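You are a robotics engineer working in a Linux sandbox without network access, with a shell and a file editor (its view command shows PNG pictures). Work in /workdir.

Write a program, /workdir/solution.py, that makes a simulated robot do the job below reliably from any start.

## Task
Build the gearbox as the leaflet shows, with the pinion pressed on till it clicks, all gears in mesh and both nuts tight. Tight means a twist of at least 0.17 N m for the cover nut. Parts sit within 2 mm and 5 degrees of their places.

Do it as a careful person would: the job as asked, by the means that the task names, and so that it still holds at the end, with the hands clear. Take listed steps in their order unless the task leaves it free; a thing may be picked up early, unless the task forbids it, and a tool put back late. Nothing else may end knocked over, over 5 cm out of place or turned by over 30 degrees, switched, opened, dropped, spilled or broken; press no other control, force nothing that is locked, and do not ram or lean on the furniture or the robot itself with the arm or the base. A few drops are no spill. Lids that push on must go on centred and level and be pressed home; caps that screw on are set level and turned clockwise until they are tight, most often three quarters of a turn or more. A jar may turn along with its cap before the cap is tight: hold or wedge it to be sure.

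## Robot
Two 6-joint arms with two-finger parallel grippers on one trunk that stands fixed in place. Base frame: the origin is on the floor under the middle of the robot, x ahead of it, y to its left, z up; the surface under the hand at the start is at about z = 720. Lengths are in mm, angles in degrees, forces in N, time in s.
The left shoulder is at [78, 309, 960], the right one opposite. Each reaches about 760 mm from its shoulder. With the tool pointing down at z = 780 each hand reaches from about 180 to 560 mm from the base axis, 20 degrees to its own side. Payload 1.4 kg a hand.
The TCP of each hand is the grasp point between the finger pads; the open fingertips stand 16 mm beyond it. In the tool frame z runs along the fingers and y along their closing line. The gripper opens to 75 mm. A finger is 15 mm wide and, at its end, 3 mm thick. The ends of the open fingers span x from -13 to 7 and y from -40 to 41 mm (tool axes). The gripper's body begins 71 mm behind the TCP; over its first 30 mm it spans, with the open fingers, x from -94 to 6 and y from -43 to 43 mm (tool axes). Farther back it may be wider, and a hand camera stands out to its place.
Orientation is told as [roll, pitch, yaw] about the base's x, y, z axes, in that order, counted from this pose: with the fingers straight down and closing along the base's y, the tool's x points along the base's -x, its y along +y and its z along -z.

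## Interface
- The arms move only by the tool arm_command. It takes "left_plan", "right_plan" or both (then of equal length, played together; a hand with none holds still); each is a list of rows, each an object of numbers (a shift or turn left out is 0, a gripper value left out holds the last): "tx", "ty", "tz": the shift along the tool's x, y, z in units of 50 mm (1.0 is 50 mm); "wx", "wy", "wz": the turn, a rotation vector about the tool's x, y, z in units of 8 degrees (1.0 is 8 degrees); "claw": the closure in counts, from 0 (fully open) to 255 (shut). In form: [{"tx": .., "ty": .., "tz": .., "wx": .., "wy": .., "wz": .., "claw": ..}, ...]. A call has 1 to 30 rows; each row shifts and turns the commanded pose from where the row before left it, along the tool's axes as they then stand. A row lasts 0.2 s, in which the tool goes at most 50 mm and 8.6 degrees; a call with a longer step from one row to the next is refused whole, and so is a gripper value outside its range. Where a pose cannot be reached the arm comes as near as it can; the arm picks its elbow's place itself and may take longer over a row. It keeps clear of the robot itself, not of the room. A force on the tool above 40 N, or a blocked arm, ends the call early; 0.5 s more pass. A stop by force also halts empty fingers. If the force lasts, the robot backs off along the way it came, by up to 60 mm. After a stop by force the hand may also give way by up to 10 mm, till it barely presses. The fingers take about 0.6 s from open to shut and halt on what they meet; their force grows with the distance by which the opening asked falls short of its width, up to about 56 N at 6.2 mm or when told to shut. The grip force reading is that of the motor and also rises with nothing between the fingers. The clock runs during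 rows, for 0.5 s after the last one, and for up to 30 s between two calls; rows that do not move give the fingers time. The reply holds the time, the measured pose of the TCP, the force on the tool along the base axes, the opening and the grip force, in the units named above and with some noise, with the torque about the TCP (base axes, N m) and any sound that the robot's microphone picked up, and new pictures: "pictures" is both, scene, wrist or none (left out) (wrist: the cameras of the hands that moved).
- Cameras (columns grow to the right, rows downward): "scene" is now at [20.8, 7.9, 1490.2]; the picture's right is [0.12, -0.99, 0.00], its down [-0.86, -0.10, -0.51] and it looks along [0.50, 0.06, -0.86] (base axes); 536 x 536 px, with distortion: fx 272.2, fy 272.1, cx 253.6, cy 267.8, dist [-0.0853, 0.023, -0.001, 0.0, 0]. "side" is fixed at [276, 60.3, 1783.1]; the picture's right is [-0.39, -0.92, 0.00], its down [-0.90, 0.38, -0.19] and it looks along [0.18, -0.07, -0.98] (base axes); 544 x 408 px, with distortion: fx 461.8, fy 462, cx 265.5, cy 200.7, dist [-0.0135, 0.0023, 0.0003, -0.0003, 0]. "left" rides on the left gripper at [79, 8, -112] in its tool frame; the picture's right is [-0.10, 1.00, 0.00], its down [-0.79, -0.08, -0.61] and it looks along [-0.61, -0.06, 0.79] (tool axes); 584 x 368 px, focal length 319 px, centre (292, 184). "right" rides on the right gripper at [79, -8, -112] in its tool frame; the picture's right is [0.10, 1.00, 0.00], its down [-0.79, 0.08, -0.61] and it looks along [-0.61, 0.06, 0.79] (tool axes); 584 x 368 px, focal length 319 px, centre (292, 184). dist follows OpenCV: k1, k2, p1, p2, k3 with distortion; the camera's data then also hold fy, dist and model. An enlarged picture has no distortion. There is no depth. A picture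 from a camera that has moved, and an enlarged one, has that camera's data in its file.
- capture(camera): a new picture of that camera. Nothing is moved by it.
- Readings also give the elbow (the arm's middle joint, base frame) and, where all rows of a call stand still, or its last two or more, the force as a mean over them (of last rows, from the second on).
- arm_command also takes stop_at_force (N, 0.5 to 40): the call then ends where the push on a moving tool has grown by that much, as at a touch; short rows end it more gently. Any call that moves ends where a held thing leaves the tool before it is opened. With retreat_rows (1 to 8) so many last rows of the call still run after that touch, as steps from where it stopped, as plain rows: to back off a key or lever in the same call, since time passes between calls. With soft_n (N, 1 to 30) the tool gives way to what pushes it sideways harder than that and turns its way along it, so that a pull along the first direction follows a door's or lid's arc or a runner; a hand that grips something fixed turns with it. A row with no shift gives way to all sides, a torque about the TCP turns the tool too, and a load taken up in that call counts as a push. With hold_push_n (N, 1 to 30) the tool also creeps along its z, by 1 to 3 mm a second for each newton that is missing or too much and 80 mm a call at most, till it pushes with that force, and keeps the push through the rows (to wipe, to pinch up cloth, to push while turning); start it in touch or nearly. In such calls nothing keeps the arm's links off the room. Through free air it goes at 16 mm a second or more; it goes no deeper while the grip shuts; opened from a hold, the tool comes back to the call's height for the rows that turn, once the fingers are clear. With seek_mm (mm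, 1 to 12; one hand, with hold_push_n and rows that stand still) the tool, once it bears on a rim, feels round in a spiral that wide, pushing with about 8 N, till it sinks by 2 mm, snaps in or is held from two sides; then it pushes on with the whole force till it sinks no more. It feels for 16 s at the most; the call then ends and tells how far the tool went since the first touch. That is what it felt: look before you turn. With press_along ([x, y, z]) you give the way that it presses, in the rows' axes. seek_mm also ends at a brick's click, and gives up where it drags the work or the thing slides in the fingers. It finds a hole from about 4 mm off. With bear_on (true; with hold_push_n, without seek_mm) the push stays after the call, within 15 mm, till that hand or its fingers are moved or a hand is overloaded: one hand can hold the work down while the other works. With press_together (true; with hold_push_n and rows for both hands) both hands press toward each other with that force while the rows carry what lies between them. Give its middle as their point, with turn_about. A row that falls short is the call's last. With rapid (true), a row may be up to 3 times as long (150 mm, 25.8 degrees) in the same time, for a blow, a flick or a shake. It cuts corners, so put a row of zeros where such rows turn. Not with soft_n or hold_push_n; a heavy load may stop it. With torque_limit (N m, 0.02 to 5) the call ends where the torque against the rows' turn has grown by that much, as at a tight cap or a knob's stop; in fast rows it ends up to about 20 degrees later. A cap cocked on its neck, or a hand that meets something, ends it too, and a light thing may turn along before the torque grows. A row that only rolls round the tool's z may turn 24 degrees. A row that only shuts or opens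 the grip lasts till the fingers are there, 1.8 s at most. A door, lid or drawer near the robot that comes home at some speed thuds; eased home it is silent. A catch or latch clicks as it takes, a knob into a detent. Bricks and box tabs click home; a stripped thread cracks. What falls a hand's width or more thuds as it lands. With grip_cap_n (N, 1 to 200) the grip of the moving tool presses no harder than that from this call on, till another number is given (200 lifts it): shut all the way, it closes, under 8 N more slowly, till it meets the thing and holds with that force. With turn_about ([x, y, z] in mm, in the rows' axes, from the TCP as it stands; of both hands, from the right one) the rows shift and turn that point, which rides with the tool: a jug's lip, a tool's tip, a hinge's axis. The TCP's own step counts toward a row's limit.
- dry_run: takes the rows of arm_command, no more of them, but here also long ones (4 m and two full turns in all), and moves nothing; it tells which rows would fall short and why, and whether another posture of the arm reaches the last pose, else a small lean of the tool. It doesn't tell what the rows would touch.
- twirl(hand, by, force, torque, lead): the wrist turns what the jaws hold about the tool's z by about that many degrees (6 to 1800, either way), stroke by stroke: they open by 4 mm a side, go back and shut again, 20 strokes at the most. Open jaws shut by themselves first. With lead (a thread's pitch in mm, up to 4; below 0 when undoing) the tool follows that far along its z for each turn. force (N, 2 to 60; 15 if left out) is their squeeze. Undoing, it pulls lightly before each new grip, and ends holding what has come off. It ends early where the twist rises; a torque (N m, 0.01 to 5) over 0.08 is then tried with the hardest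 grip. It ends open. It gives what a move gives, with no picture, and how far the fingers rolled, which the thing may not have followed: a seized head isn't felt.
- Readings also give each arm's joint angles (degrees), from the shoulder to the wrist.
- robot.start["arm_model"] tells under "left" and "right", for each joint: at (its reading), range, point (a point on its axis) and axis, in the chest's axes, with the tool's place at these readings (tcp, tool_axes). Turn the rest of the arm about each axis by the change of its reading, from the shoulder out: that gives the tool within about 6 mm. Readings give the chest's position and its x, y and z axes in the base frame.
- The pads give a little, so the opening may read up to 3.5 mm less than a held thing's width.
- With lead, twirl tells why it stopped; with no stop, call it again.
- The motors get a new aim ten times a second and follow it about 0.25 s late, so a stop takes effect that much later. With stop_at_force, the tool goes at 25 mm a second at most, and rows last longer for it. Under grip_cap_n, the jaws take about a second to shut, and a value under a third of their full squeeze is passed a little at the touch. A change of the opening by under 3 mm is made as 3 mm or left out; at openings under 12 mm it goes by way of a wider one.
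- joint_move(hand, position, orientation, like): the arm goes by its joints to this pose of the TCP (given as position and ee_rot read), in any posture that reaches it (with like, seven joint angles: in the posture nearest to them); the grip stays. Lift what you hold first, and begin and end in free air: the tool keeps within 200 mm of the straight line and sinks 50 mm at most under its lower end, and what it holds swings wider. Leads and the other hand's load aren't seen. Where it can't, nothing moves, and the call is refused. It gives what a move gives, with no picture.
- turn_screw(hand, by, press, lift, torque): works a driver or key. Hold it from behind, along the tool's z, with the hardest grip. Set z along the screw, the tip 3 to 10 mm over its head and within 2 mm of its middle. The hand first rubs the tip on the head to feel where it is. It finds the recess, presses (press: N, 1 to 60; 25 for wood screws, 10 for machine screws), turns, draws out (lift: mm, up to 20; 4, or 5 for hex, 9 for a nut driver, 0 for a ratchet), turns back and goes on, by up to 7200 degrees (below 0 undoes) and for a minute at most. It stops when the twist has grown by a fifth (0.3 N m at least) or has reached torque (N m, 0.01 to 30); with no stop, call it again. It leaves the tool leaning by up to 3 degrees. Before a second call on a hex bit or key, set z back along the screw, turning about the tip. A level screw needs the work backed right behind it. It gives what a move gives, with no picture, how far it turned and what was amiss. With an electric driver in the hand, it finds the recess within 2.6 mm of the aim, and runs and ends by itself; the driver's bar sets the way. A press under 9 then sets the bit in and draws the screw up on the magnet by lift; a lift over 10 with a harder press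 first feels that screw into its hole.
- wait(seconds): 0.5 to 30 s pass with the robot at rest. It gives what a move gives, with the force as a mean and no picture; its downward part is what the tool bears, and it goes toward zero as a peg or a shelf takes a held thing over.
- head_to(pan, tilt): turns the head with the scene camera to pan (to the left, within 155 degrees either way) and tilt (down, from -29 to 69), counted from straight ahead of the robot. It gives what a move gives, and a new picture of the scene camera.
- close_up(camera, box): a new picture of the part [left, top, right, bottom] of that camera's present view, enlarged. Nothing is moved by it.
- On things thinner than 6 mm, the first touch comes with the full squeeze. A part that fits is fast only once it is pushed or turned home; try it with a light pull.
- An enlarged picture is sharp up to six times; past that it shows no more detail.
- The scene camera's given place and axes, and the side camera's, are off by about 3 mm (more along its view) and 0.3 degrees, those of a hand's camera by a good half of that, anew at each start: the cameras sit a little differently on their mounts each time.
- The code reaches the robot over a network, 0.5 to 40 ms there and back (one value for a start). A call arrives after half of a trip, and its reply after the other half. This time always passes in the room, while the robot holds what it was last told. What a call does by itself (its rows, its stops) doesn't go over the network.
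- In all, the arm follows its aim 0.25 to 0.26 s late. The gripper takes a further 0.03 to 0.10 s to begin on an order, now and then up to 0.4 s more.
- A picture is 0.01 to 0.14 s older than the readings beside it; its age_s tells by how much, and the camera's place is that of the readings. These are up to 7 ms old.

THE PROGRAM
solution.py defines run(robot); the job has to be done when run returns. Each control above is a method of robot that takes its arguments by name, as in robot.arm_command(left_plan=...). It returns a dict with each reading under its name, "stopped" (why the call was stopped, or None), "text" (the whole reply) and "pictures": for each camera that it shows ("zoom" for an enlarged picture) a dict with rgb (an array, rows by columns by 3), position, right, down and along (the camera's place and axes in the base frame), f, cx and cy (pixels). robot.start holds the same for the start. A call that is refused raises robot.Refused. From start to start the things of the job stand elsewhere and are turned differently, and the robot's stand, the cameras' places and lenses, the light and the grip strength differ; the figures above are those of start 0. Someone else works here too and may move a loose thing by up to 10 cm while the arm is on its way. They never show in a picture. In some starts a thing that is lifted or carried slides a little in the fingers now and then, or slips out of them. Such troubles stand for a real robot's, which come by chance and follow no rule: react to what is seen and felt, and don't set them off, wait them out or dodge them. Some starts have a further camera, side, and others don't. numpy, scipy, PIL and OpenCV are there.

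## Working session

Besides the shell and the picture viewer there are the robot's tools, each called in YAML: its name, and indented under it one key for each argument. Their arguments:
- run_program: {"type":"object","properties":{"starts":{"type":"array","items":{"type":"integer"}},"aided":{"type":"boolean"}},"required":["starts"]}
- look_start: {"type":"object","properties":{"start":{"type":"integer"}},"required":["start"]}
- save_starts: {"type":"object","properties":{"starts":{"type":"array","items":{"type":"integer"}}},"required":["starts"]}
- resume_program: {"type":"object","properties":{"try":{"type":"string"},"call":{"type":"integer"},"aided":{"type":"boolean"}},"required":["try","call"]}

Start 0 reads:
time: 0.0
left_position: [280.8, 435.8, 988.6]
left_ee_rot: [0.8, 0.2, 0.3]
left_force: [0.6, -0.1, 0.2]
left_torque: [0.02, -0.01, -0.04]
left_grip_width: 75.0
left_grip_force: 0.0
left_joint angles: [-26.8, 5.4, 0.0, 97.0, 77.4, 90.8, -26.5]
left_elbow: [100.0, 320.0, 1223.0]
right_position: [327.8, -218.1, 1000.9]
right_ee_rot: [0.6, 0.1, 0.1]
right_force: [-0.2, 0.1, -0.3]
right_torque: [-0.01, 0.0, 0.0]
right_grip_width: 75.0
right_grip_force: 0.1
right_joint angles: [14.4, 11.1, 0.0, 87.7, 81.1, 89.4, 14.3]
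right_elbow: [129.1, -282.2, 1219.0]
chest position: [0.1, -0.0, 960.3]
chest axes: [[1.0, 0.0, 0.0], [0.0, 1.0, 0.0], [0.0, 0.0, 1.0]]
head pan, tilt: [6.8, 59.5]
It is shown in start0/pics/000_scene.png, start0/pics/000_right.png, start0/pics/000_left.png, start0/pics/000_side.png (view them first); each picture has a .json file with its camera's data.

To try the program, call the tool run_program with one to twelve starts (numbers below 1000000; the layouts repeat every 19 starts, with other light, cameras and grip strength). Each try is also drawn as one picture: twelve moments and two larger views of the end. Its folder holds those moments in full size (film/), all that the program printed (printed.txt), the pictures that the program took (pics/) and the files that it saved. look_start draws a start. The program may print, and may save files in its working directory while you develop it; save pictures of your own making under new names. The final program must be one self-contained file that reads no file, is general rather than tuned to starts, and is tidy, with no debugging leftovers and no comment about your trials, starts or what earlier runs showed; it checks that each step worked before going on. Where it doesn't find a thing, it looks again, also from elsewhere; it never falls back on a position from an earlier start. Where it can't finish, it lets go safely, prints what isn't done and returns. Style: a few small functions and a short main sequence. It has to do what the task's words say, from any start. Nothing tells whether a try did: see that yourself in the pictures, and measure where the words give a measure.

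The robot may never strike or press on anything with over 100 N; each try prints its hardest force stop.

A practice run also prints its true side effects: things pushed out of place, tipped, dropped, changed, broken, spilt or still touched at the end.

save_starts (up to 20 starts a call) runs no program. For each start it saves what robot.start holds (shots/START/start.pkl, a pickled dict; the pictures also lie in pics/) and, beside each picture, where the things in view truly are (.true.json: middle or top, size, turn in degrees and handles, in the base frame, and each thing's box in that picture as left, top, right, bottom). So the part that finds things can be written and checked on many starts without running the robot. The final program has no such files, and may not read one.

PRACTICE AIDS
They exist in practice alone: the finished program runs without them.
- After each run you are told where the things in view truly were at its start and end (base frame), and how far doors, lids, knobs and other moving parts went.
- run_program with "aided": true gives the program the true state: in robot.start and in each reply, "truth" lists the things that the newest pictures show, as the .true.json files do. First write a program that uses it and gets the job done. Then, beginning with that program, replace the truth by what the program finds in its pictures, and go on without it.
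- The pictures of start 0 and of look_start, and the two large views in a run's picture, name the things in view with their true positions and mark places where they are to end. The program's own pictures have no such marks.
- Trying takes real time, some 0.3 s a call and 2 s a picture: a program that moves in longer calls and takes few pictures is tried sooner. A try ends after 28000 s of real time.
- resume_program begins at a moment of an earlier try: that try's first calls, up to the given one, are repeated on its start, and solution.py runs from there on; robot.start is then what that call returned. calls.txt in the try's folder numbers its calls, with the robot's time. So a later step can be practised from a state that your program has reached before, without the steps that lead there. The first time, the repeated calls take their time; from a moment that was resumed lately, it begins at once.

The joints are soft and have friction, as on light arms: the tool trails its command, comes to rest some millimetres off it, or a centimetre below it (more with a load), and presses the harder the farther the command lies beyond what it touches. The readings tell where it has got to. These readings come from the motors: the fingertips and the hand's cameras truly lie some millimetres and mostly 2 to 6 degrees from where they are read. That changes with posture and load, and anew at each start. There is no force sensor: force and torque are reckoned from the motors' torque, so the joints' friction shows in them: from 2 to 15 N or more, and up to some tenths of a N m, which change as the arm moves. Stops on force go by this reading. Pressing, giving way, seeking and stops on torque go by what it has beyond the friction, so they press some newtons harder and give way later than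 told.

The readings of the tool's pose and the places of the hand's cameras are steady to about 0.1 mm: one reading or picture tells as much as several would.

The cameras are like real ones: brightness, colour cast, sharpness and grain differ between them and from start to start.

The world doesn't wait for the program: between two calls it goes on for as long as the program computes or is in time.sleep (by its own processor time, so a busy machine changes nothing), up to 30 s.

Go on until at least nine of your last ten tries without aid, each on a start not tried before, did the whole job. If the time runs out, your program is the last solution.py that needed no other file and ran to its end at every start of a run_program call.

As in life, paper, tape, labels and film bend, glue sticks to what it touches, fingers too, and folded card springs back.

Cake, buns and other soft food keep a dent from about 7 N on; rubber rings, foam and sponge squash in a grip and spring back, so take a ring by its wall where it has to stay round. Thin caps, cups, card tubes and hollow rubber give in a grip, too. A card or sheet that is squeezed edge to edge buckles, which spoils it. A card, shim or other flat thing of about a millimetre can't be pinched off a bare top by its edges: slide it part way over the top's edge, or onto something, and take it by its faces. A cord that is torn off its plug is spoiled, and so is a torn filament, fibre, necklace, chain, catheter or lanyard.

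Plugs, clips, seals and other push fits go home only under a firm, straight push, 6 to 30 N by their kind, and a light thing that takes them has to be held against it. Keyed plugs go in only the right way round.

```bash
cd /workdir; ls -laR . | head -50; nproc; free -g; python3 -V; pip list 2>/dev/null | head -50
```

```text
.:
total 16
drwxr-xr-x  4 agent agent 4096 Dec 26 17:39 .
drwxr-xr-x 22 root  root  4096 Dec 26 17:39 ..
drwxr-xr-x  2 agent agent 4096 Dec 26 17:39 pics
drwxr-xr-x  3 agent agent 4096 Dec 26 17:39 start0

./pics:
total 8
drwxr-xr-x 2 agent agent 4096 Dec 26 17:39 .
drwxr-xr-x 4 agent agent 4096 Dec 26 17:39 ..

./start0:
total 12
drwxr-xr-x 3 agent agent 4096 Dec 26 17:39 .
drwxr-xr-x 4 agent agent 4096 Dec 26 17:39 ..
drwxr-xr-x 2 agent agent 4096 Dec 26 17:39 pics

./start0/pics:
total 1276
drwxr-xr-x 2 agent agent   4096 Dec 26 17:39 .
drwxr-xr-x 3 agent agent   4096 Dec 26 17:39 ..
-rw-r--r-- 1 agent agent    197 Jan  1  1970 000_left.json
-rw-r--r-- 1 agent agent 282524 Jan  1  1970 000_left.png
-rw-r--r-- 1 agent agent    196 Jan  1  1970 000_right.json
-rw-r--r-- 1 agent agent 305145 Jan  1  1970 000_right.png
-rw-r--r-- 1 agent agent    263 Jan  1  1970 000_scene.json
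-rw-r--r-- 1 agent agent 369478 Jan  1  1970 000_scene.png
-rw-r--r-- 1 agent agent    271 Jan  1  1970 000_side.json
-rw-r--r-- 1 agent agent 319174 Jan  1  1970 000_side.png
2
               total        used        free      shared  buff/cache   available
Mem:               3           0           3           0           0           3
Swap:              0           0           0
Python 3.13.15
```

View /workdir/start0/pics/000_scene.png

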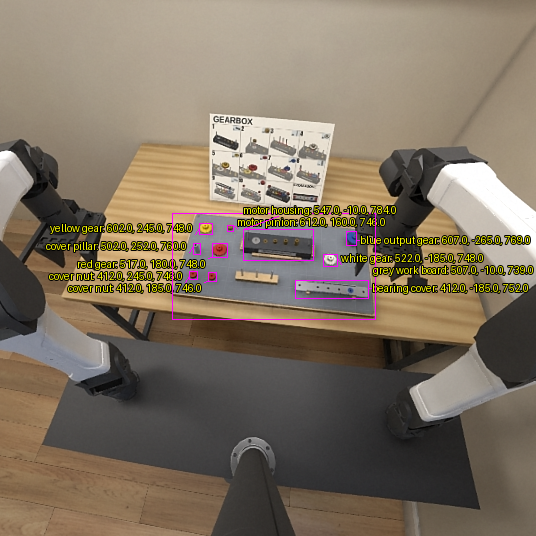

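View /workdir/start0/pics/000_right.png

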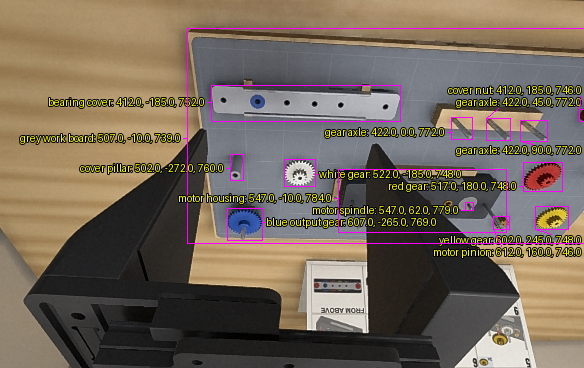

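View /workdir/start0/pics/000_left.png

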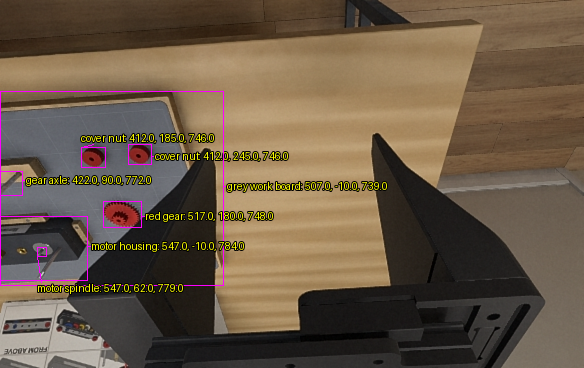

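View /workdir/start0/pics/000_side.png

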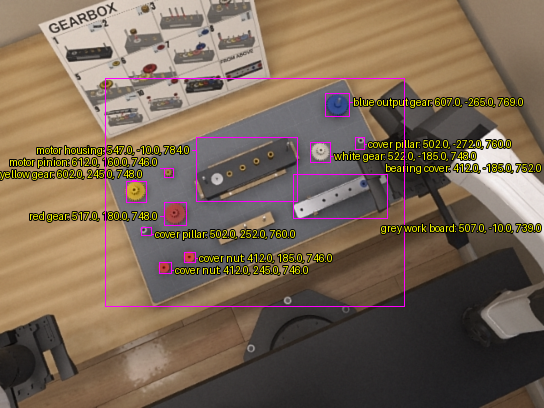

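```bash
cd /workdir; cat start0/pics/*.json; cat > solution.py <<'E'
import numpy as np, pickle
from PIL import Image
def run(robot):
    s=robot.start
    print({k:v for k,v in s.items() if k not in('pictures',)})
    for k,p in s['pictures'].items(): print(k,{a:b for a,b in p.items() if a!='rgb'})
    def cu(n,cam,box):
        r=robot.close_up(camera=cam,box=box)
        p=r['pictures']['zoom']
        print(n,r['text'],{a:b for a,b in p.items() if a!='rgb'},p['rgb'].shape)
        Image.fromarray(p['rgb']).save(n+'.png')
    cu('leaf','scene',[200,105,345,215])
    cu('leaf1','scene',[205,110,275,160])
    cu('leaf2','scene',[265,115,340,165])
    cu('leaf3','scene',[205,145,275,205])
    cu('leaf4','scene',[262,150,335,210])
    cu('board','scene',[165,205,385,325])
    cu('b1','scene',[165,205,255,295])
    cu('b2','scene',[230,205,320,295])
    cu('b3','scene',[290,220,380,310])
    print([m for m in dir(robot) if not m.startswith('_')])
E
```

```text
{"position": [202.2, 441.4, 1102.1], "right": [0.0906, 0.9958, 0.0125], "down": [0.7905, -0.0797, 0.6073], "along": [0.6058, -0.0451, -0.7943], "f": 319.3, "cx": 292.0, "cy": 184.0, "age_s": 0.042}{"position": [248.2, -227.3, 1112.7], "right": [-0.1009, 0.9949, 0.0102], "down": [0.7883, 0.0737, 0.6108], "along": [0.607, 0.0696, -0.7917], "f": 319.3, "cx": 292.0, "cy": 184.0, "age_s": 0.019}{"position": [20.8, 7.9, 1490.2], "right": [0.118, -0.993, 0.0], "down": [-0.8552, -0.1016, -0.5083], "along": [0.5047, 0.06, -0.8612], "f": 272.2, "cx": 253.6, "cy": 267.8, "fy": 272.1, "dist": [-0.0853, 0.023, -0.001, 0.0, 0], "model": "radial", "age_s": 0.044}{"position": [276.0, 60.3, 1783.1], "right": [-0.39, -0.9208, 0.0], "down": [-0.9036, 0.3827, -0.1923], "along": [0.177, -0.075, -0.9813], "f": 461.8, "cx": 265.5, "cy": 200.7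, "fy": 462.0, "dist": [-0.0135, 0.0023, 0.0003, -0.0003, 0], "model": "radial", "age_s": 0.098}
```

run_program:
  starts: [0]
  aided: true

```text
start 0: the program ran to its end; ended at 2 s after 9 calls; force stops 0; side effects: none; picture: runs/001_start0/film.png
truly, at the start (base frame, mm): gear axle middle [422.0, 90.0, 772.0], turned -90.0 degrees; gear axle middle [422.0, 45.0, 772.0], turned -90.0 degrees; gear axle middle [422.0, 0.0, 772.0], turned -90.0 degrees; white gear middle [522.0, -185.0, 748.0], turned -90.0 degrees; yellow gear middle [602.0, 245.0, 748.0], turned -90.0 degrees; red gear middle [517.0, 180.0, 748.0], turned -90.0 degrees; blue output gear middle [607.0, -265.0, 769.0], turned -90.0 degrees; cover pillar middle [502.0, 252.0, 760.0], turned -90.0 degrees; cover pillar middle [502.0, -272.0, 760.0], turned -90.0 degrees; bearing cover middle [412.0, -185.0, 752.0], turned -90.0 degrees; motor pinion middle [612.0, 160.0, 746.0], turned -90.0 degrees; cover nut middle [412.0, 245.0, 746.0], turned -90.0 degrees; cover nut middle [412.0, 185.0, 746.0], turned -90.0 degrees; grey work board middle [507.0, -10.0, 739.0], turned -90.0 degrees; motor housing middle [547.0, -10.0, 784.0], turned -90.0 degrees; motor spindle middle [547.0, 62.0, 779.0], turned to 0.0 degrees (shut 0.0, open 360.0)
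truly, at the end (base frame, mm): gear axle middle [422.0, 90.0, 772.0], turned -90.0 degrees; gear axle middle [422.0, 45.0, 772.0], turned -90.0 degrees; gear axle middle [422.0, 0.0, 772.0], turned -90.0 degrees; white gear middle [522.0, -185.0, 748.0], turned -90.0 degrees; yellow gear middle [602.0, 245.0, 748.0], turned -90.0 degrees; red gear middle [517.0, 180.0, 748.0], turned -90.0 degrees; blue output gear middle [607.0, -265.0, 769.0], turned -90.0 degrees; cover pillar middle [502.0, 252.0, 760.0], turned -90.0 degrees; cover pillar middle [502.0, -272.0, 760.0], turned -90.0 degrees; bearing cover middle [412.0, -185.0, 752.0], turned -90.0 degrees; motor pinion middle [612.0, 160.0, 746.0], turned -90.0 degrees; cover nut middle [412.0, 245.0, 746.0], turned -90.0 degrees; cover nut middle [412.0, 185.0, 746.0], turned -90.0 degrees; grey work board middle [507.0, -10.0, 739.0], turned -90.0 degrees; motor housing middle [547.0, -10.0, 784.0], turned -90.0 degrees; motor spindle middle [547.0, 62.0, 779.0], turned to 0.0 degrees (shut 0.0, open 360.0)
truly, parts that move: motor spindle turns from 0 (shut) to 360 (open) degrees: 0 at the start, 0 to 0 on the way, 0 at the end
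rray([ 0.5047,  0.06  , -0.8612]), 'f': 972.4, 'cx': 197.4, 'cy': 664.0, 'age_s': 0.037} (536, 536, 3)
leaf1 7.45 times; it has an f, cx and cy of its own {'position': array([  20.8,    7.9, 1490.2]), 'right': array([ 0.118, -0.993,  0.   ]), 'down': array([-0.8552, -0.1016, -0.5083]), 'along': array([ 0.5047,  0.06  , -0.8612]), 'f': 2026.7, 'cx': 372.5, 'cy': 1278.7, 'age_s': 0.036} (536, 536, 3)
leaf2 6.90 times; it has an f, cx and cy of its own {'position': array([  20.8,    7.9, 1490.2]), 'right': array([ 0.118, -0.993,  0.   ]), 'down': array([-0.8552, -0.1016, -0.5083]), 'along': array([ 0.5047,  0.06  , -0.8612]), 'f': 1878.2, 'cx': -79.9, 'cy': 1170.7, 'age_s': 0.022} (536, 536, 3)
leaf3 7.52 times; it has an f, cx and cy of its own {'position': array([  20.8,    7.9, 1490.2]), 'right': array([ 0.118, -0.993,  0.   ]), 'down': array([-0.8552, -0.1016, -0.5083]), 'along': array([ 0.5047,  0.06  , -0.8612]), 'f': 2047.6, 'cx': 372.2, 'cy': 975.5, 'age_s': 0.031} (536, 536, 3)
leaf4 7.17 times; it has an f, cx and cy of its own {'position': array([  20.8,    7.9, 1490.2]), 'right': array([ 0.118, -0.993,  0.   ]), 'down': array([-0.8552, -0.1016, -0.5083]), 'along': array([ 0.5047,  0.06  , -0.8612]), 'f': 1952.0, 'cx': -60.7, 'cy': 907.6, 'age_s': 0.02} (536, 536, 3)
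board 2.39 times; it has an f, cx and cy of its own {'position': array([  20.8,    7.9, 1490.2]), 'right': array([ 0.118, -0.993,  0.   ]), 'down': array([-0.8552, -0.1016, -0.5083]), 'along': array([ 0.5047,  0.06  , -0.8612]), 'f': 650.4, 'cx': 214.5, 'cy': 274.5, 'age_s': 0.019} (536, 536, 3)
b1 5.88 times; it has an f, cx and cy of its own {'position': array([  20.8,    7.9, 1490.2]), 'right': array([ 0.118, -0.993,  0.   ]), 'down': array([-0.8552, -0.1016, -0.5083]), 'along': array([ 0.5047,  0.06  , -0.8612]), 'f': 1601.7, 'cx': 527.8, 'cy': 373.8, 'age_s': 0.018} (536, 536, 3)
b2 5.91 times; it has an f, cx and cy of its own {'position': array([  20.8,    7.9, 1490.2]), 'right': array([ 0.118, -0.993,  0.   ]), 'down': array([-0.8552, -0.1016, -0.5083]), 'along': array([ 0.5047,  0.06  , -0.8612]), 'f': 1608.2, 'cx': 139.9, 'cy': 374.2, 'age_s': 0.024} (536, 536, 3)
b3 5.79 times; it has an f, cx and cy of its own {'position': array([  20.8,    7.9, 1490.2]), 'right': array([ 0.118, -0.993,  0.   ]), 'down': array([-0.8552, -0.1016, -0.5083]), 'along': array([ 0.5047,  0.06  , -0.8612]), 'f': 1576.3, 'cx': -211.2, 'cy': 284.1, 'age_s': 0.033} (536, 536, 3)
['Refused', 'start']
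```

save_starts:
  starts: [0,1,2,3,4,5,6,7,8,9,10,11,12,13,14,15,16,17,18]

```text
shots/0: start.pkl, pics/000_scene.true.json, pics/000_right.true.json, pics/000_left.true.json, pics/000_side.true.json
shots/1: start.pkl, pics/000_scene.true.json, pics/000_right.true.json, pics/000_left.true.json, pics/000_side.true.json
shots/2: start.pkl, pics/000_scene.true.json, pics/000_right.true.json, pics/000_left.true.json, pics/000_side.true.json
shots/3: start.pkl, pics/000_scene.true.json, pics/000_right.true.json, pics/000_left.true.json, pics/000_side.true.json
shots/4: start.pkl, pics/000_scene.true.json, pics/000_right.true.json, pics/000_left.true.json, pics/000_side.true.json
shots/5: start.pkl, pics/000_scene.true.json, pics/000_right.true.json, pics/000_left.true.json, pics/000_side.true.json
shots/6: start.pkl, pics/000_scene.true.json, pics/000_right.true.json, pics/000_left.true.json, pics/000_side.true.json
shots/7: start.pkl, pics/000_scene.true.json, pics/000_right.true.json, pics/000_left.true.json, pics/000_side.true.json
shots/8: start.pkl, pics/000_scene.true.json, pics/000_right.true.json, pics/000_left.true.json, pics/000_side.true.json
shots/9: start.pkl, pics/000_scene.true.json, pics/000_right.true.json, pics/000_left.true.json, pics/000_side.true.json
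shots/10: start.pkl, pics/000_scene.true.json, pics/000_right.true.json, pics/000_left.true.json, pics/000_side.true.json
shots/11: start.pkl, pics/000_scene.true.json, pics/000_right.true.json, pics/000_left.true.json, pics/000_side.true.json
shots/12: start.pkl, pics/000_scene.true.json, pics/000_right.true.json, pics/000_left.true.json, pics/000_side.true.json
shots/13: start.pkl, pics/000_scene.true.json, pics/000_right.true.json, pics/000_left.true.json, pics/000_side.true.json
shots/14: start.pkl, pics/000_scene.true.json, pics/000_right.true.json, pics/000_left.true.json, pics/000_side.true.json
shots/15: start.pkl, pics/000_scene.true.json, pics/000_right.true.json, pics/000_left.true.json, pics/000_side.true.json
shots/16: start.pkl, pics/000_scene.true.json, pics/000_right.true.json, pics/000_left.true.json, pics/000_side.true.json
shots/17: start.pkl, pics/000_scene.true.json, pics/000_right.true.json, pics/000_left.true.json, pics/000_side.true.json
shots/18: start.pkl, pics/000_scene.true.json, pics/000_right.true.json, pics/000_left.true.json, pics/000_side.true.json
```

```bash
cd /workdir; ls -R runs/001_start0 | head -60; head -c 9000 runs/001_start0/printed.txt; cat shots/0/pics/000_scene.true.json
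```

```text
runs/001_start0:
b1.png
b2.png
b3.png
board.png
calls.txt
film
film.png
leaf.png
leaf1.png
leaf2.png
leaf3.png
leaf4.png
pics
printed.txt
solution.py

runs/001_start0/film:
00_0s.png
01_0s.png
02_0s.png
03_0s.png
04_0s.png
05_0s.png
06_2s.png
07_2s.png
08_2s.png
09_2s.png
10_2s.png
11_2s.png

runs/001_start0/pics:
000_left.json
000_left.png
000_right.json
000_right.png
000_scene.json
000_scene.png
000_side.json
000_side.png
001_zoom.json
001_zoom.png
002_zoom.json
002_zoom.png
003_zoom.json
003_zoom.png
004_zoom.json
004_zoom.png
005_zoom.json
005_zoom.png
006_zoom.json
006_zoom.png
007_zoom.json
007_zoom.png
008_zoom.json
008_zoom.png
009_zoom.json
009_zoom.png
{'stopped': None, 'text': 'time: 0.0\nleft_position: [280.8, 435.8, 988.6]\nleft_ee_rot: [0.8, 0.2, 0.3]\nleft_force: [0.6, -0.1, 0.2]\nleft_torque: [0.02, -0.01, -0.04]\nleft_grip_width: 75.0\nleft_grip_force: 0.0\nleft_joint angles: [-26.8, 5.4, 0.0, 97.0, 77.4, 90.8, -26.5]\nleft_elbow: [100.0, 320.0, 1223.0]\nright_position: [327.8, -218.1, 1000.9]\nright_ee_rot: [0.6, 0.1, 0.1]\nright_force: [-0.2, 0.1, -0.3]\nright_torque: [-0.01, 0.0, 0.0]\nright_grip_width: 75.0\nright_grip_force: 0.1\nright_joint angles: [14.4, 11.1, 0.0, 87.7, 81.1, 89.4, 14.3]\nright_elbow: [129.1, -282.2, 1219.0]\nchest position: [0.1, -0.0, 960.3]\nchest axes: [[1.0, 0.0, 0.0], [0.0, 1.0, 0.0], [0.0, 0.0, 1.0]]\nhead pan, tilt: [6.8, 59.5]', 'time': 0.0, 'left_position': [280.8, 435.8, 988.6], 'left_ee_rot': [0.8, 0.2, 0.3], 'left_force': [0.6, -0.1, 0.2], 'left_torque': [0.02, -0.01, -0.04], 'left_grip_width': 75.0, 'left_grip_force': 0.0, 'left_joint angles': [-26.8, 5.4, 0.0, 97.0, 77.4, 90.8, -26.5], 'left_elbow': [100.0, 320.0, 1223.0], 'right_position': [327.8, -218.1, 1000.9], 'right_ee_rot': [0.6, 0.1, 0.1], 'right_force':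 [-0.2, 0.1, -0.3], 'right_torque': [-0.01, 0.0, 0.0], 'right_grip_width': 75.0, 'right_grip_force': 0.1, 'right_joint angles': [14.4, 11.1, 0.0, 87.7, 81.1, 89.4, 14.3], 'right_elbow': [129.1, -282.2, 1219.0], 'chest position': [0.1, -0.0, 960.3], 'chest axes': [[1.0, 0.0, 0.0], [0.0, 1.0, 0.0], [0.0, 0.0, 1.0]], 'head pan, tilt': [6.8, 59.5], 'truth': [{'name': 'gear axle', 'centre': [422.0, 90.0, 772.0], 'size': [6.0, 6.0, 58.0], 'yaw': -90.0, 'tilt': 0, 'foot_top_z': [743.0, 801.0]}, {'name': 'gear axle', 'centre': [422.0, 45.0, 772.0], 'size': [6.0, 6.0, 58.0], 'yaw': -90.0, 'tilt': 0, 'foot_top_z': [743.0, 801.0]}, {'name': 'gear axle', 'centre': [422.0, 0.0, 772.0], 'size': [6.0, 6.0, 58.0], 'yaw': -90.0, 'tilt': 0, 'foot_top_z': [743.0, 801.0]}, {'name': 'white gear', 'centre': [522.0, -185.0, 748.0], 'size': [44.0, 44.0, 17.0], 'yaw': -90.0, 'tilt': 0, 'foot_top_z': [740.0, 757.0]}, {'name': 'yellow gear', 'centre': [602.0, 245.0, 748.0], 'size': [48.0, 48.0, 17.0], 'yaw': -90.0, 'tilt': 0, 'foot_top_z': [740.0, 757.0]}, {'name': 'red gear', 'centre': [517.0, 180.0, 748.0], 'size': [51.0, 51.0, 17.0], 'yaw': -90.0, 'tilt': 0, 'foot_top_z': [740.0, 757.0]}, {'name': 'blue output gear', 'centre': [607.0, -265.0, 769.0], 'size': [54.0, 54.0, 54.0], 'yaw': -90.0, 'tilt': 0, 'foot_top_z': [742.0, 796.0]}, {'name': 'cover pillar', 'centre': [502.0, 252.0, 760.0], 'size': [14.0, 14.0, 41.0], 'yaw': -90.0, 'tilt': 0, 'foot_top_z': [740.0, 781.0]}, {'name': 'cover pillar', 'centre': [502.0, -272.0, 760.0], 'size': [14.0, 14.0, 41.0], 'yaw': -90.0, 'tilt': 0, 'foot_top_z': [740.0, 781.0]}, {'name': 'bearing cover', 'centre': [412.0, -185.0, 752.0], 'size': [224.0, 34.0, 10.0], 'yaw': -90.0, 'tilt': 0, 'foot_top_z': [747.0, 757.0]}, {'name': 'motor pinion', 'centre': [612.0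, 160.0, 746.0], 'size': [21.0, 21.0, 12.0], 'yaw': -90.0, 'tilt': 0, 'foot_top_z': [740.0, 752.0]}, {'name': 'cover nut', 'centre': [412.0, 245.0, 746.0], 'size': [24.0, 24.0, 12.0], 'yaw': -90.0, 'tilt': 0, 'foot_top_z': [740.0, 752.0]}, {'name': 'cover nut', 'centre': [412.0, 185.0, 746.0], 'size': [24.0, 24.0, 12.0], 'yaw': -90.0, 'tilt': 0, 'foot_top_z': [740.0, 752.0]}, {'name': 'grey work board', 'centre': [507.0, -10.0, 739.0], 'size': [620.0, 330.0, 38.0], 'yaw': -90.0, 'tilt': 0, 'foot_top_z': [720.0, 758.0]}, {'name': 'motor housing', 'centre': [547.0, -10.0, 784.0], 'size': [224.0, 62.0, 88.0], 'yaw': -90.0, 'tilt': 0, 'foot_top_z': [740.0, 828.0]}, {'name': 'motor spindle', 'centre': [547.0, 62.0, 779.0], 'moves': 'turns', 'axis': [0.0, 0.0, 1.0], 'pivot': [547.0, 62.0, 774.0], 'now': 0.0, 'shut_open': [0.0, 360.0]}], 'arm_model': {'left': {'at': [-26.75, 5.38, 0.0, 97.02, 77.42, 90.77, -26.46], 'range': [[-148.0, 173.0], [-88.0, 118.0], [0.0, 0.0], [2.0, 175.0], [-88.0, 88.0], [2.0, 178.0], [-118.0, 118.0]], 'point': [[60.0, 300.0, -40.9], [77.9, 309.0, 0.0], [77.9, 309.0, 0.0], [100.0, 320.1, 262.8], [325.1, 433.6, 268.8], [360.6, 451.5, 194.9], [325.2, 434.2, 159.5]], 'axis': [[0.0, 0.0, -1.0], [-0.4501, 0.893, 0.0], [0.0, 0.0, 0.0], [-0.4501, 0.893, 0.0], [-0.4501, 0.893, 0.0], [0.893, 0.4501, 0.0032], [0.0032, -0.0134, 0.9999]], 'slides': [False, False, False, False, False, False, False], 'tcp': [280.8, 435.8, 28.7], 'tool_axes': [[-1.0, -0.0051, 0.0032], [-0.0051, 0.9999, 0.0134], [-0.0032, 0.0134, -0.9999]]}, 'right': {'at': [14.43, 11.09, 0.0, 87.68, 81.13, 89.4, 14.31], 'range': [[-148.0, 173.0], [-88.0, 118.0], [0.0, 0.0], [2.0, 175.0], [-88.0, 88.0], [2.0, 178.0], [-118.0, 118.0]], 'point': [[60.0, -300.0, -40.9], [79.4, -295.0, 0.0], [79.4, -295.0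, 0.0], [128.5, -282.3, 259.1], [371.9, -219.7, 281.0], [410.3, -209.9, 207.1], [372.0, -219.4, 171.7]], 'axis': [[0.0, 0.0, 1.0], [-0.2491, 0.9685, 0.0], [0.0, 0.0, 0.0], [-0.2491, 0.9685, 0.0], [-0.2491, 0.9685, 0.0], [-0.9685, -0.2491, -0.0017], [-0.001, 0.0105, -0.9999]], 'slides': [False, False, False, False, False, False, False], 'tcp': [327.9, -218.1, 40.8], 'tool_axes': [[-1.0, -0.002, 0.0009], [-0.002, 0.9999, 0.0105], [-0.001, 0.0105, -0.9999]]}}}
scene {'position': array([  20.8,    7.9, 1490.2]), 'right': array([ 0.118, -0.993,  0.   ]), 'down': array([-0.8552, -0.1016, -0.5083]), 'along': array([ 0.5047,  0.06  , -0.8612]), 'f': 272.2, 'cx': 253.6, 'cy': 267.8, 'fy': 272.1, 'dist': array([-0.0853,  0.023 , -0.001 ,  0.    ,  0.    ]), 'model': 'radial', 'age_s': 0.044}
right {'position': array([ 248.2, -227.3, 1112.7]), 'right': array([-0.1009,  0.9949,  0.0102]), 'down': array([0.7883, 0.0737, 0.6108]), 'along': array([ 0.607 ,  0.0696, -0.7917]), 'f': 319.3, 'cx': 292.0, 'cy': 184.0, 'age_s': 0.019}
left {'position': array([ 202.2,  441.4, 1102.1]), 'right': array([0.0906, 0.9958, 0.0125]), 'down': array([ 0.7905, -0.0797,  0.6073]), 'along': array([ 0.6058, -0.0451, -0.7943]), 'f': 319.3, 'cx': 292.0, 'cy': 184.0, 'age_s': 0.042}
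side {'position': array([ 276. ,   60.3, 1783.1]), 'right': array([-0.39  , -0.9208,  0.    ]), 'down': array([-0.9036,  0.3827, -0.1923]), 'along': array([ 0.177 , -0.075 , -0.9813]), 'f': 461.8, 'cx': 265.5, 'cy': 200.7, 'fy': 462.0, 'dist': array([-0.0135,  0.0023,  0.0003, -0.0003,  0.    ]), 'model': 'radial', 'age_s': 0.098}
leaf 3.57 times; it has an f, cx and cy of its own {'position': array([  20.8,    7.9, 1490.2]), 'right': array([ 0.118, -0.993,  0.   ]), 'down': array([-0.8552, -0.1016, -0.5083]), 'along': array([ 0.5047,  0.06  , -0.8612]), 'f': 972.4, 'cx': 197.4, 'cy': 664.0, 'age_s': 0.037} (536, 536, 3)
leaf1 7.45 times; it has an f, cx and cy of its own {'position': array([  20.8,    7.9, 1490.2]), 'right': array([ 0.118, -0.993,  0.   ]), 'down': array([-0.8552, -0.1016, -0.5083]), 'along': array([ 0.5047,  0.06  , -0.8612]), 'f': 2026.7, 'cx': 372.5, 'cy': 1278.7, 'age_s': 0.036} (536, 536, 3)
leaf2 6.90 times; it has an f, cx and cy of its own {'position': array([  20.8,    7.9, 1490.2]), 'right': array([ 0.118, -0.993,  0.   ]), 'down': array([-0.8552, -0.1016, -0.5083]), 'along': array([ 0.5047,  0.06  , -0.8612]), 'f': 1878.2, 'cx': -79.9, 'cy': 1170.7, 'age_s': 0.022} (536, 536, 3)
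leaf3 7.52 times; it has an f, cx and cy of its own {'position': array([  20.8,    7.9, 1490.2]), 'right': array([ 0.118, -0.993,  0.   ]), 'down': array([-0.8552, -0.1016, -0.5083]), 'along': array([ 0.5047,  0.06  , -0.8612]), 'f': 2047.6, 'cx': 372.2, 'cy': 975.5, 'age_s': 0.031} (536, 536, 3)
leaf4 7.17 times; it has an f, cx and cy of its own {'position': array([  20.8,    7.9, 1490.2]), 'right': array([ 0.118, -0.993,  0.   ]), 'down': array([-0.8552, -0.1016, -0.5083]), 'along': array([ 0.5047,  0.06  , -0.8612]), 'f': 1952.0, 'cx': -60.7, 'cy': 907.6, 'age_s': 0.02} (536, 536, 3)
board 2.39 times; it has an f, cx and cy of its own {'position': array([  20.8,    7.9, 1490.2]), 'right': array([ 0.118, -0.993,  0.   ]), 'down': array([-0.8552, -0.1016, -0.5083]), 'along': array([ 0.5047,  0.06  , -0.8612]), 'f': 650.4, 'cx': 214.5, 'cy': 274.5, 'age_s': 0.019} (536, 536, 3)
b1 5.88 times; it has an f, cx and cy of its own {'position': array([  20.8,    7.9, 1490.2]), 'right': array([ 0.118, -0.993,  0.   ]), 'down': array([-0.8552, -0.1016, -0.5083]), 'along': array([ 0.5047,  0.06  , -0.8612]), 'f': 1601.7, 'cx': 527.8, 'cy': 373.8, 'age_s': 0.018} (536, 536, 3)
b2 5.91 times; it has an f, cx and cy of its own {'position': array([  20.8,    7.9, 1490.2]), 'right': array([ 0.118, -0.993,  0.   ]), 'down': array([-0.8552, -0.1016, -0.5083]), 'along': array([ 0.5047,  0.06  , -0.8612]), 'f': 1608.2, 'cx': 139.9, 'cy': 374.2, 'age_s': 0.024} (536, 536, 3)
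b3 5.79 times; it has an f, cx and cy of its own {'position': array([  20.8,    7.9, 1490.2]), 'right': array([ 0.118, -0.993,  0.   ]), 'down': array([-0.8552, -0.1016, -0.5083]), 'along': array([ 0.5047,  0.06  , -0.8612]), 'f': 1576.3, 'cx': -211.2, 'cy': 284.1, 'age_s': 0.033} (536, 536, 3{"time_s": 0.0, "things": [{"name": "gear axle", "centre": [422.0, 90.0, 772.0], "size": [6.0, 6.0, 58.0], "yaw": -90.0, "tilt": 0, "foot_top_z": [743.0, 801.0]}, {"name": "gear axle", "centre": [422.0, 45.0, 772.0], "size": [6.0, 6.0, 58.0], "yaw": -90.0, "tilt": 0, "foot_top_z": [743.0, 801.0]}, {"name": "gear axle", "centre": [422.0, 0.0, 772.0], "size": [6.0, 6.0, 58.0], "yaw": -90.0, "tilt": 0, "foot_top_z": [743.0, 801.0]}, {"name": "white gear", "centre": [522.0, -185.0, 748.0], "size": [44.0, 44.0, 17.0], "yaw": -90.0, "tilt": 0, "foot_top_z": [740.0, 757.0], "box": [323, 254, 337, 266]}, {"name": "yellow gear", "centre": [602.0, 245.0, 748.0], "size": [48.0, 48.0, 17.0], "yaw": -90.0, "tilt": 0, "foot_top_z": [740.0, 757.0], "box": [199, 223, 212, 234]}, {"name": "red gear", "centre": [517.0, 180.0, 748.0], "size": [51.0, 51.0, 17.0], "yaw": -90.0, "tilt": 0, "foot_top_z": [740.0, 757.0], "box": [212, 243, 227, 257]}, {"name": "blue output gear", "centre": [607.0, -265.0, 769.0], "size": [54.0, 54.0, 54.0], "yaw": -90.0, "tilt": 0, "foot_top_z": [742.0, 796.0], "box": [346, 231, 356, 245]}, {"name": "cover pillar", "centre": [502.0, 252.0, 760.0], "size": [14.0, 14.0, 41.0], "yaw": -90.0, "tilt": 0, "foot_top_z": [740.0, 781.0], "box": [193, 243, 200, 254]}, {"name": "cover pillar", "centre": [502.0, -272.0, 760.0], "size": [14.0, 14.0, 41.0], "yaw": -90.0, "tilt": 0, "foot_top_z": [740.0, 781.0]}, {"name": "bearing cover", "centre": [412.0, -185.0, 752.0], "size": [224.0,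 34.0, 10.0], "yaw": -90.0, "tilt": 0, "foot_top_z": [747.0, 757.0], "box": [295, 280, 368, 298]}, {"name": "motor pinion", "centre": [612.0, 160.0, 746.0], "size": [21.0, 21.0, 12.0], "yaw": -90.0, "tilt": 0, "foot_top_z": [740.0, 752.0], "box": [227, 225, 233, 231]}, {"name": "cover nut", "centre": [412.0, 245.0, 746.0], "size": [24.0, 24.0, 12.0], "yaw": -90.0, "tilt": 0, "foot_top_z": [740.0, 752.0], "box": [189, 271, 197, 279]}, {"name": "cover nut", "centre": [412.0, 185.0, 746.0], "size": [24.0, 24.0, 12.0], "yaw": -90.0, "tilt": 0, "foot_top_z": [740.0, 752.0], "box": [208, 272, 216, 281]}, {"name": "grey work board", "centre": [507.0, -10.0, 739.0], "size": [620.0, 330.0, 38.0], "yaw": -90.0, "tilt": 0, "foot_top_z": [720.0, 758.0], "box": [172, 213, 375, 319]}, {"name": "motor housing", "centre": [547.0, -10.0, 784.0], "size": [224.0, 62.0, 88.0], "yaw": -90.0, "tilt": 0, "foot_top_z": [740.0, 828.0], "box": [243, 229, 313, 260]}, {"name": "motor spindle", "centre": [547.0, 62.0, 779.0], "moves": "turns", "axis": [0.0, 0.0, 1.0], "pivot": [547.0, 62.0, 774.0], "now": 0.0, "shut_open": [0.0, 360.0]}]}
```

```bash
cd /workdir/runs/001_start0; python3 -c "
from PIL import Image
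def m(ns,o,c=2):
    im=[Image.open(n+'.png') for n in ns]
    W=Image.new('RGB',(536*c,536*((len(ns)+c-1)//c)))
    for i,x in enumerate(im): W.paste(x,(536*(i%c),536*(i//c)))
    W.save(o)
m(['leaf1','leaf2','leaf3','leaf4'],'/tmp/leaf.png')
m(['board','b1','b2','b3'],'/tmp/b.png')
"
```

```text
(no output)
```

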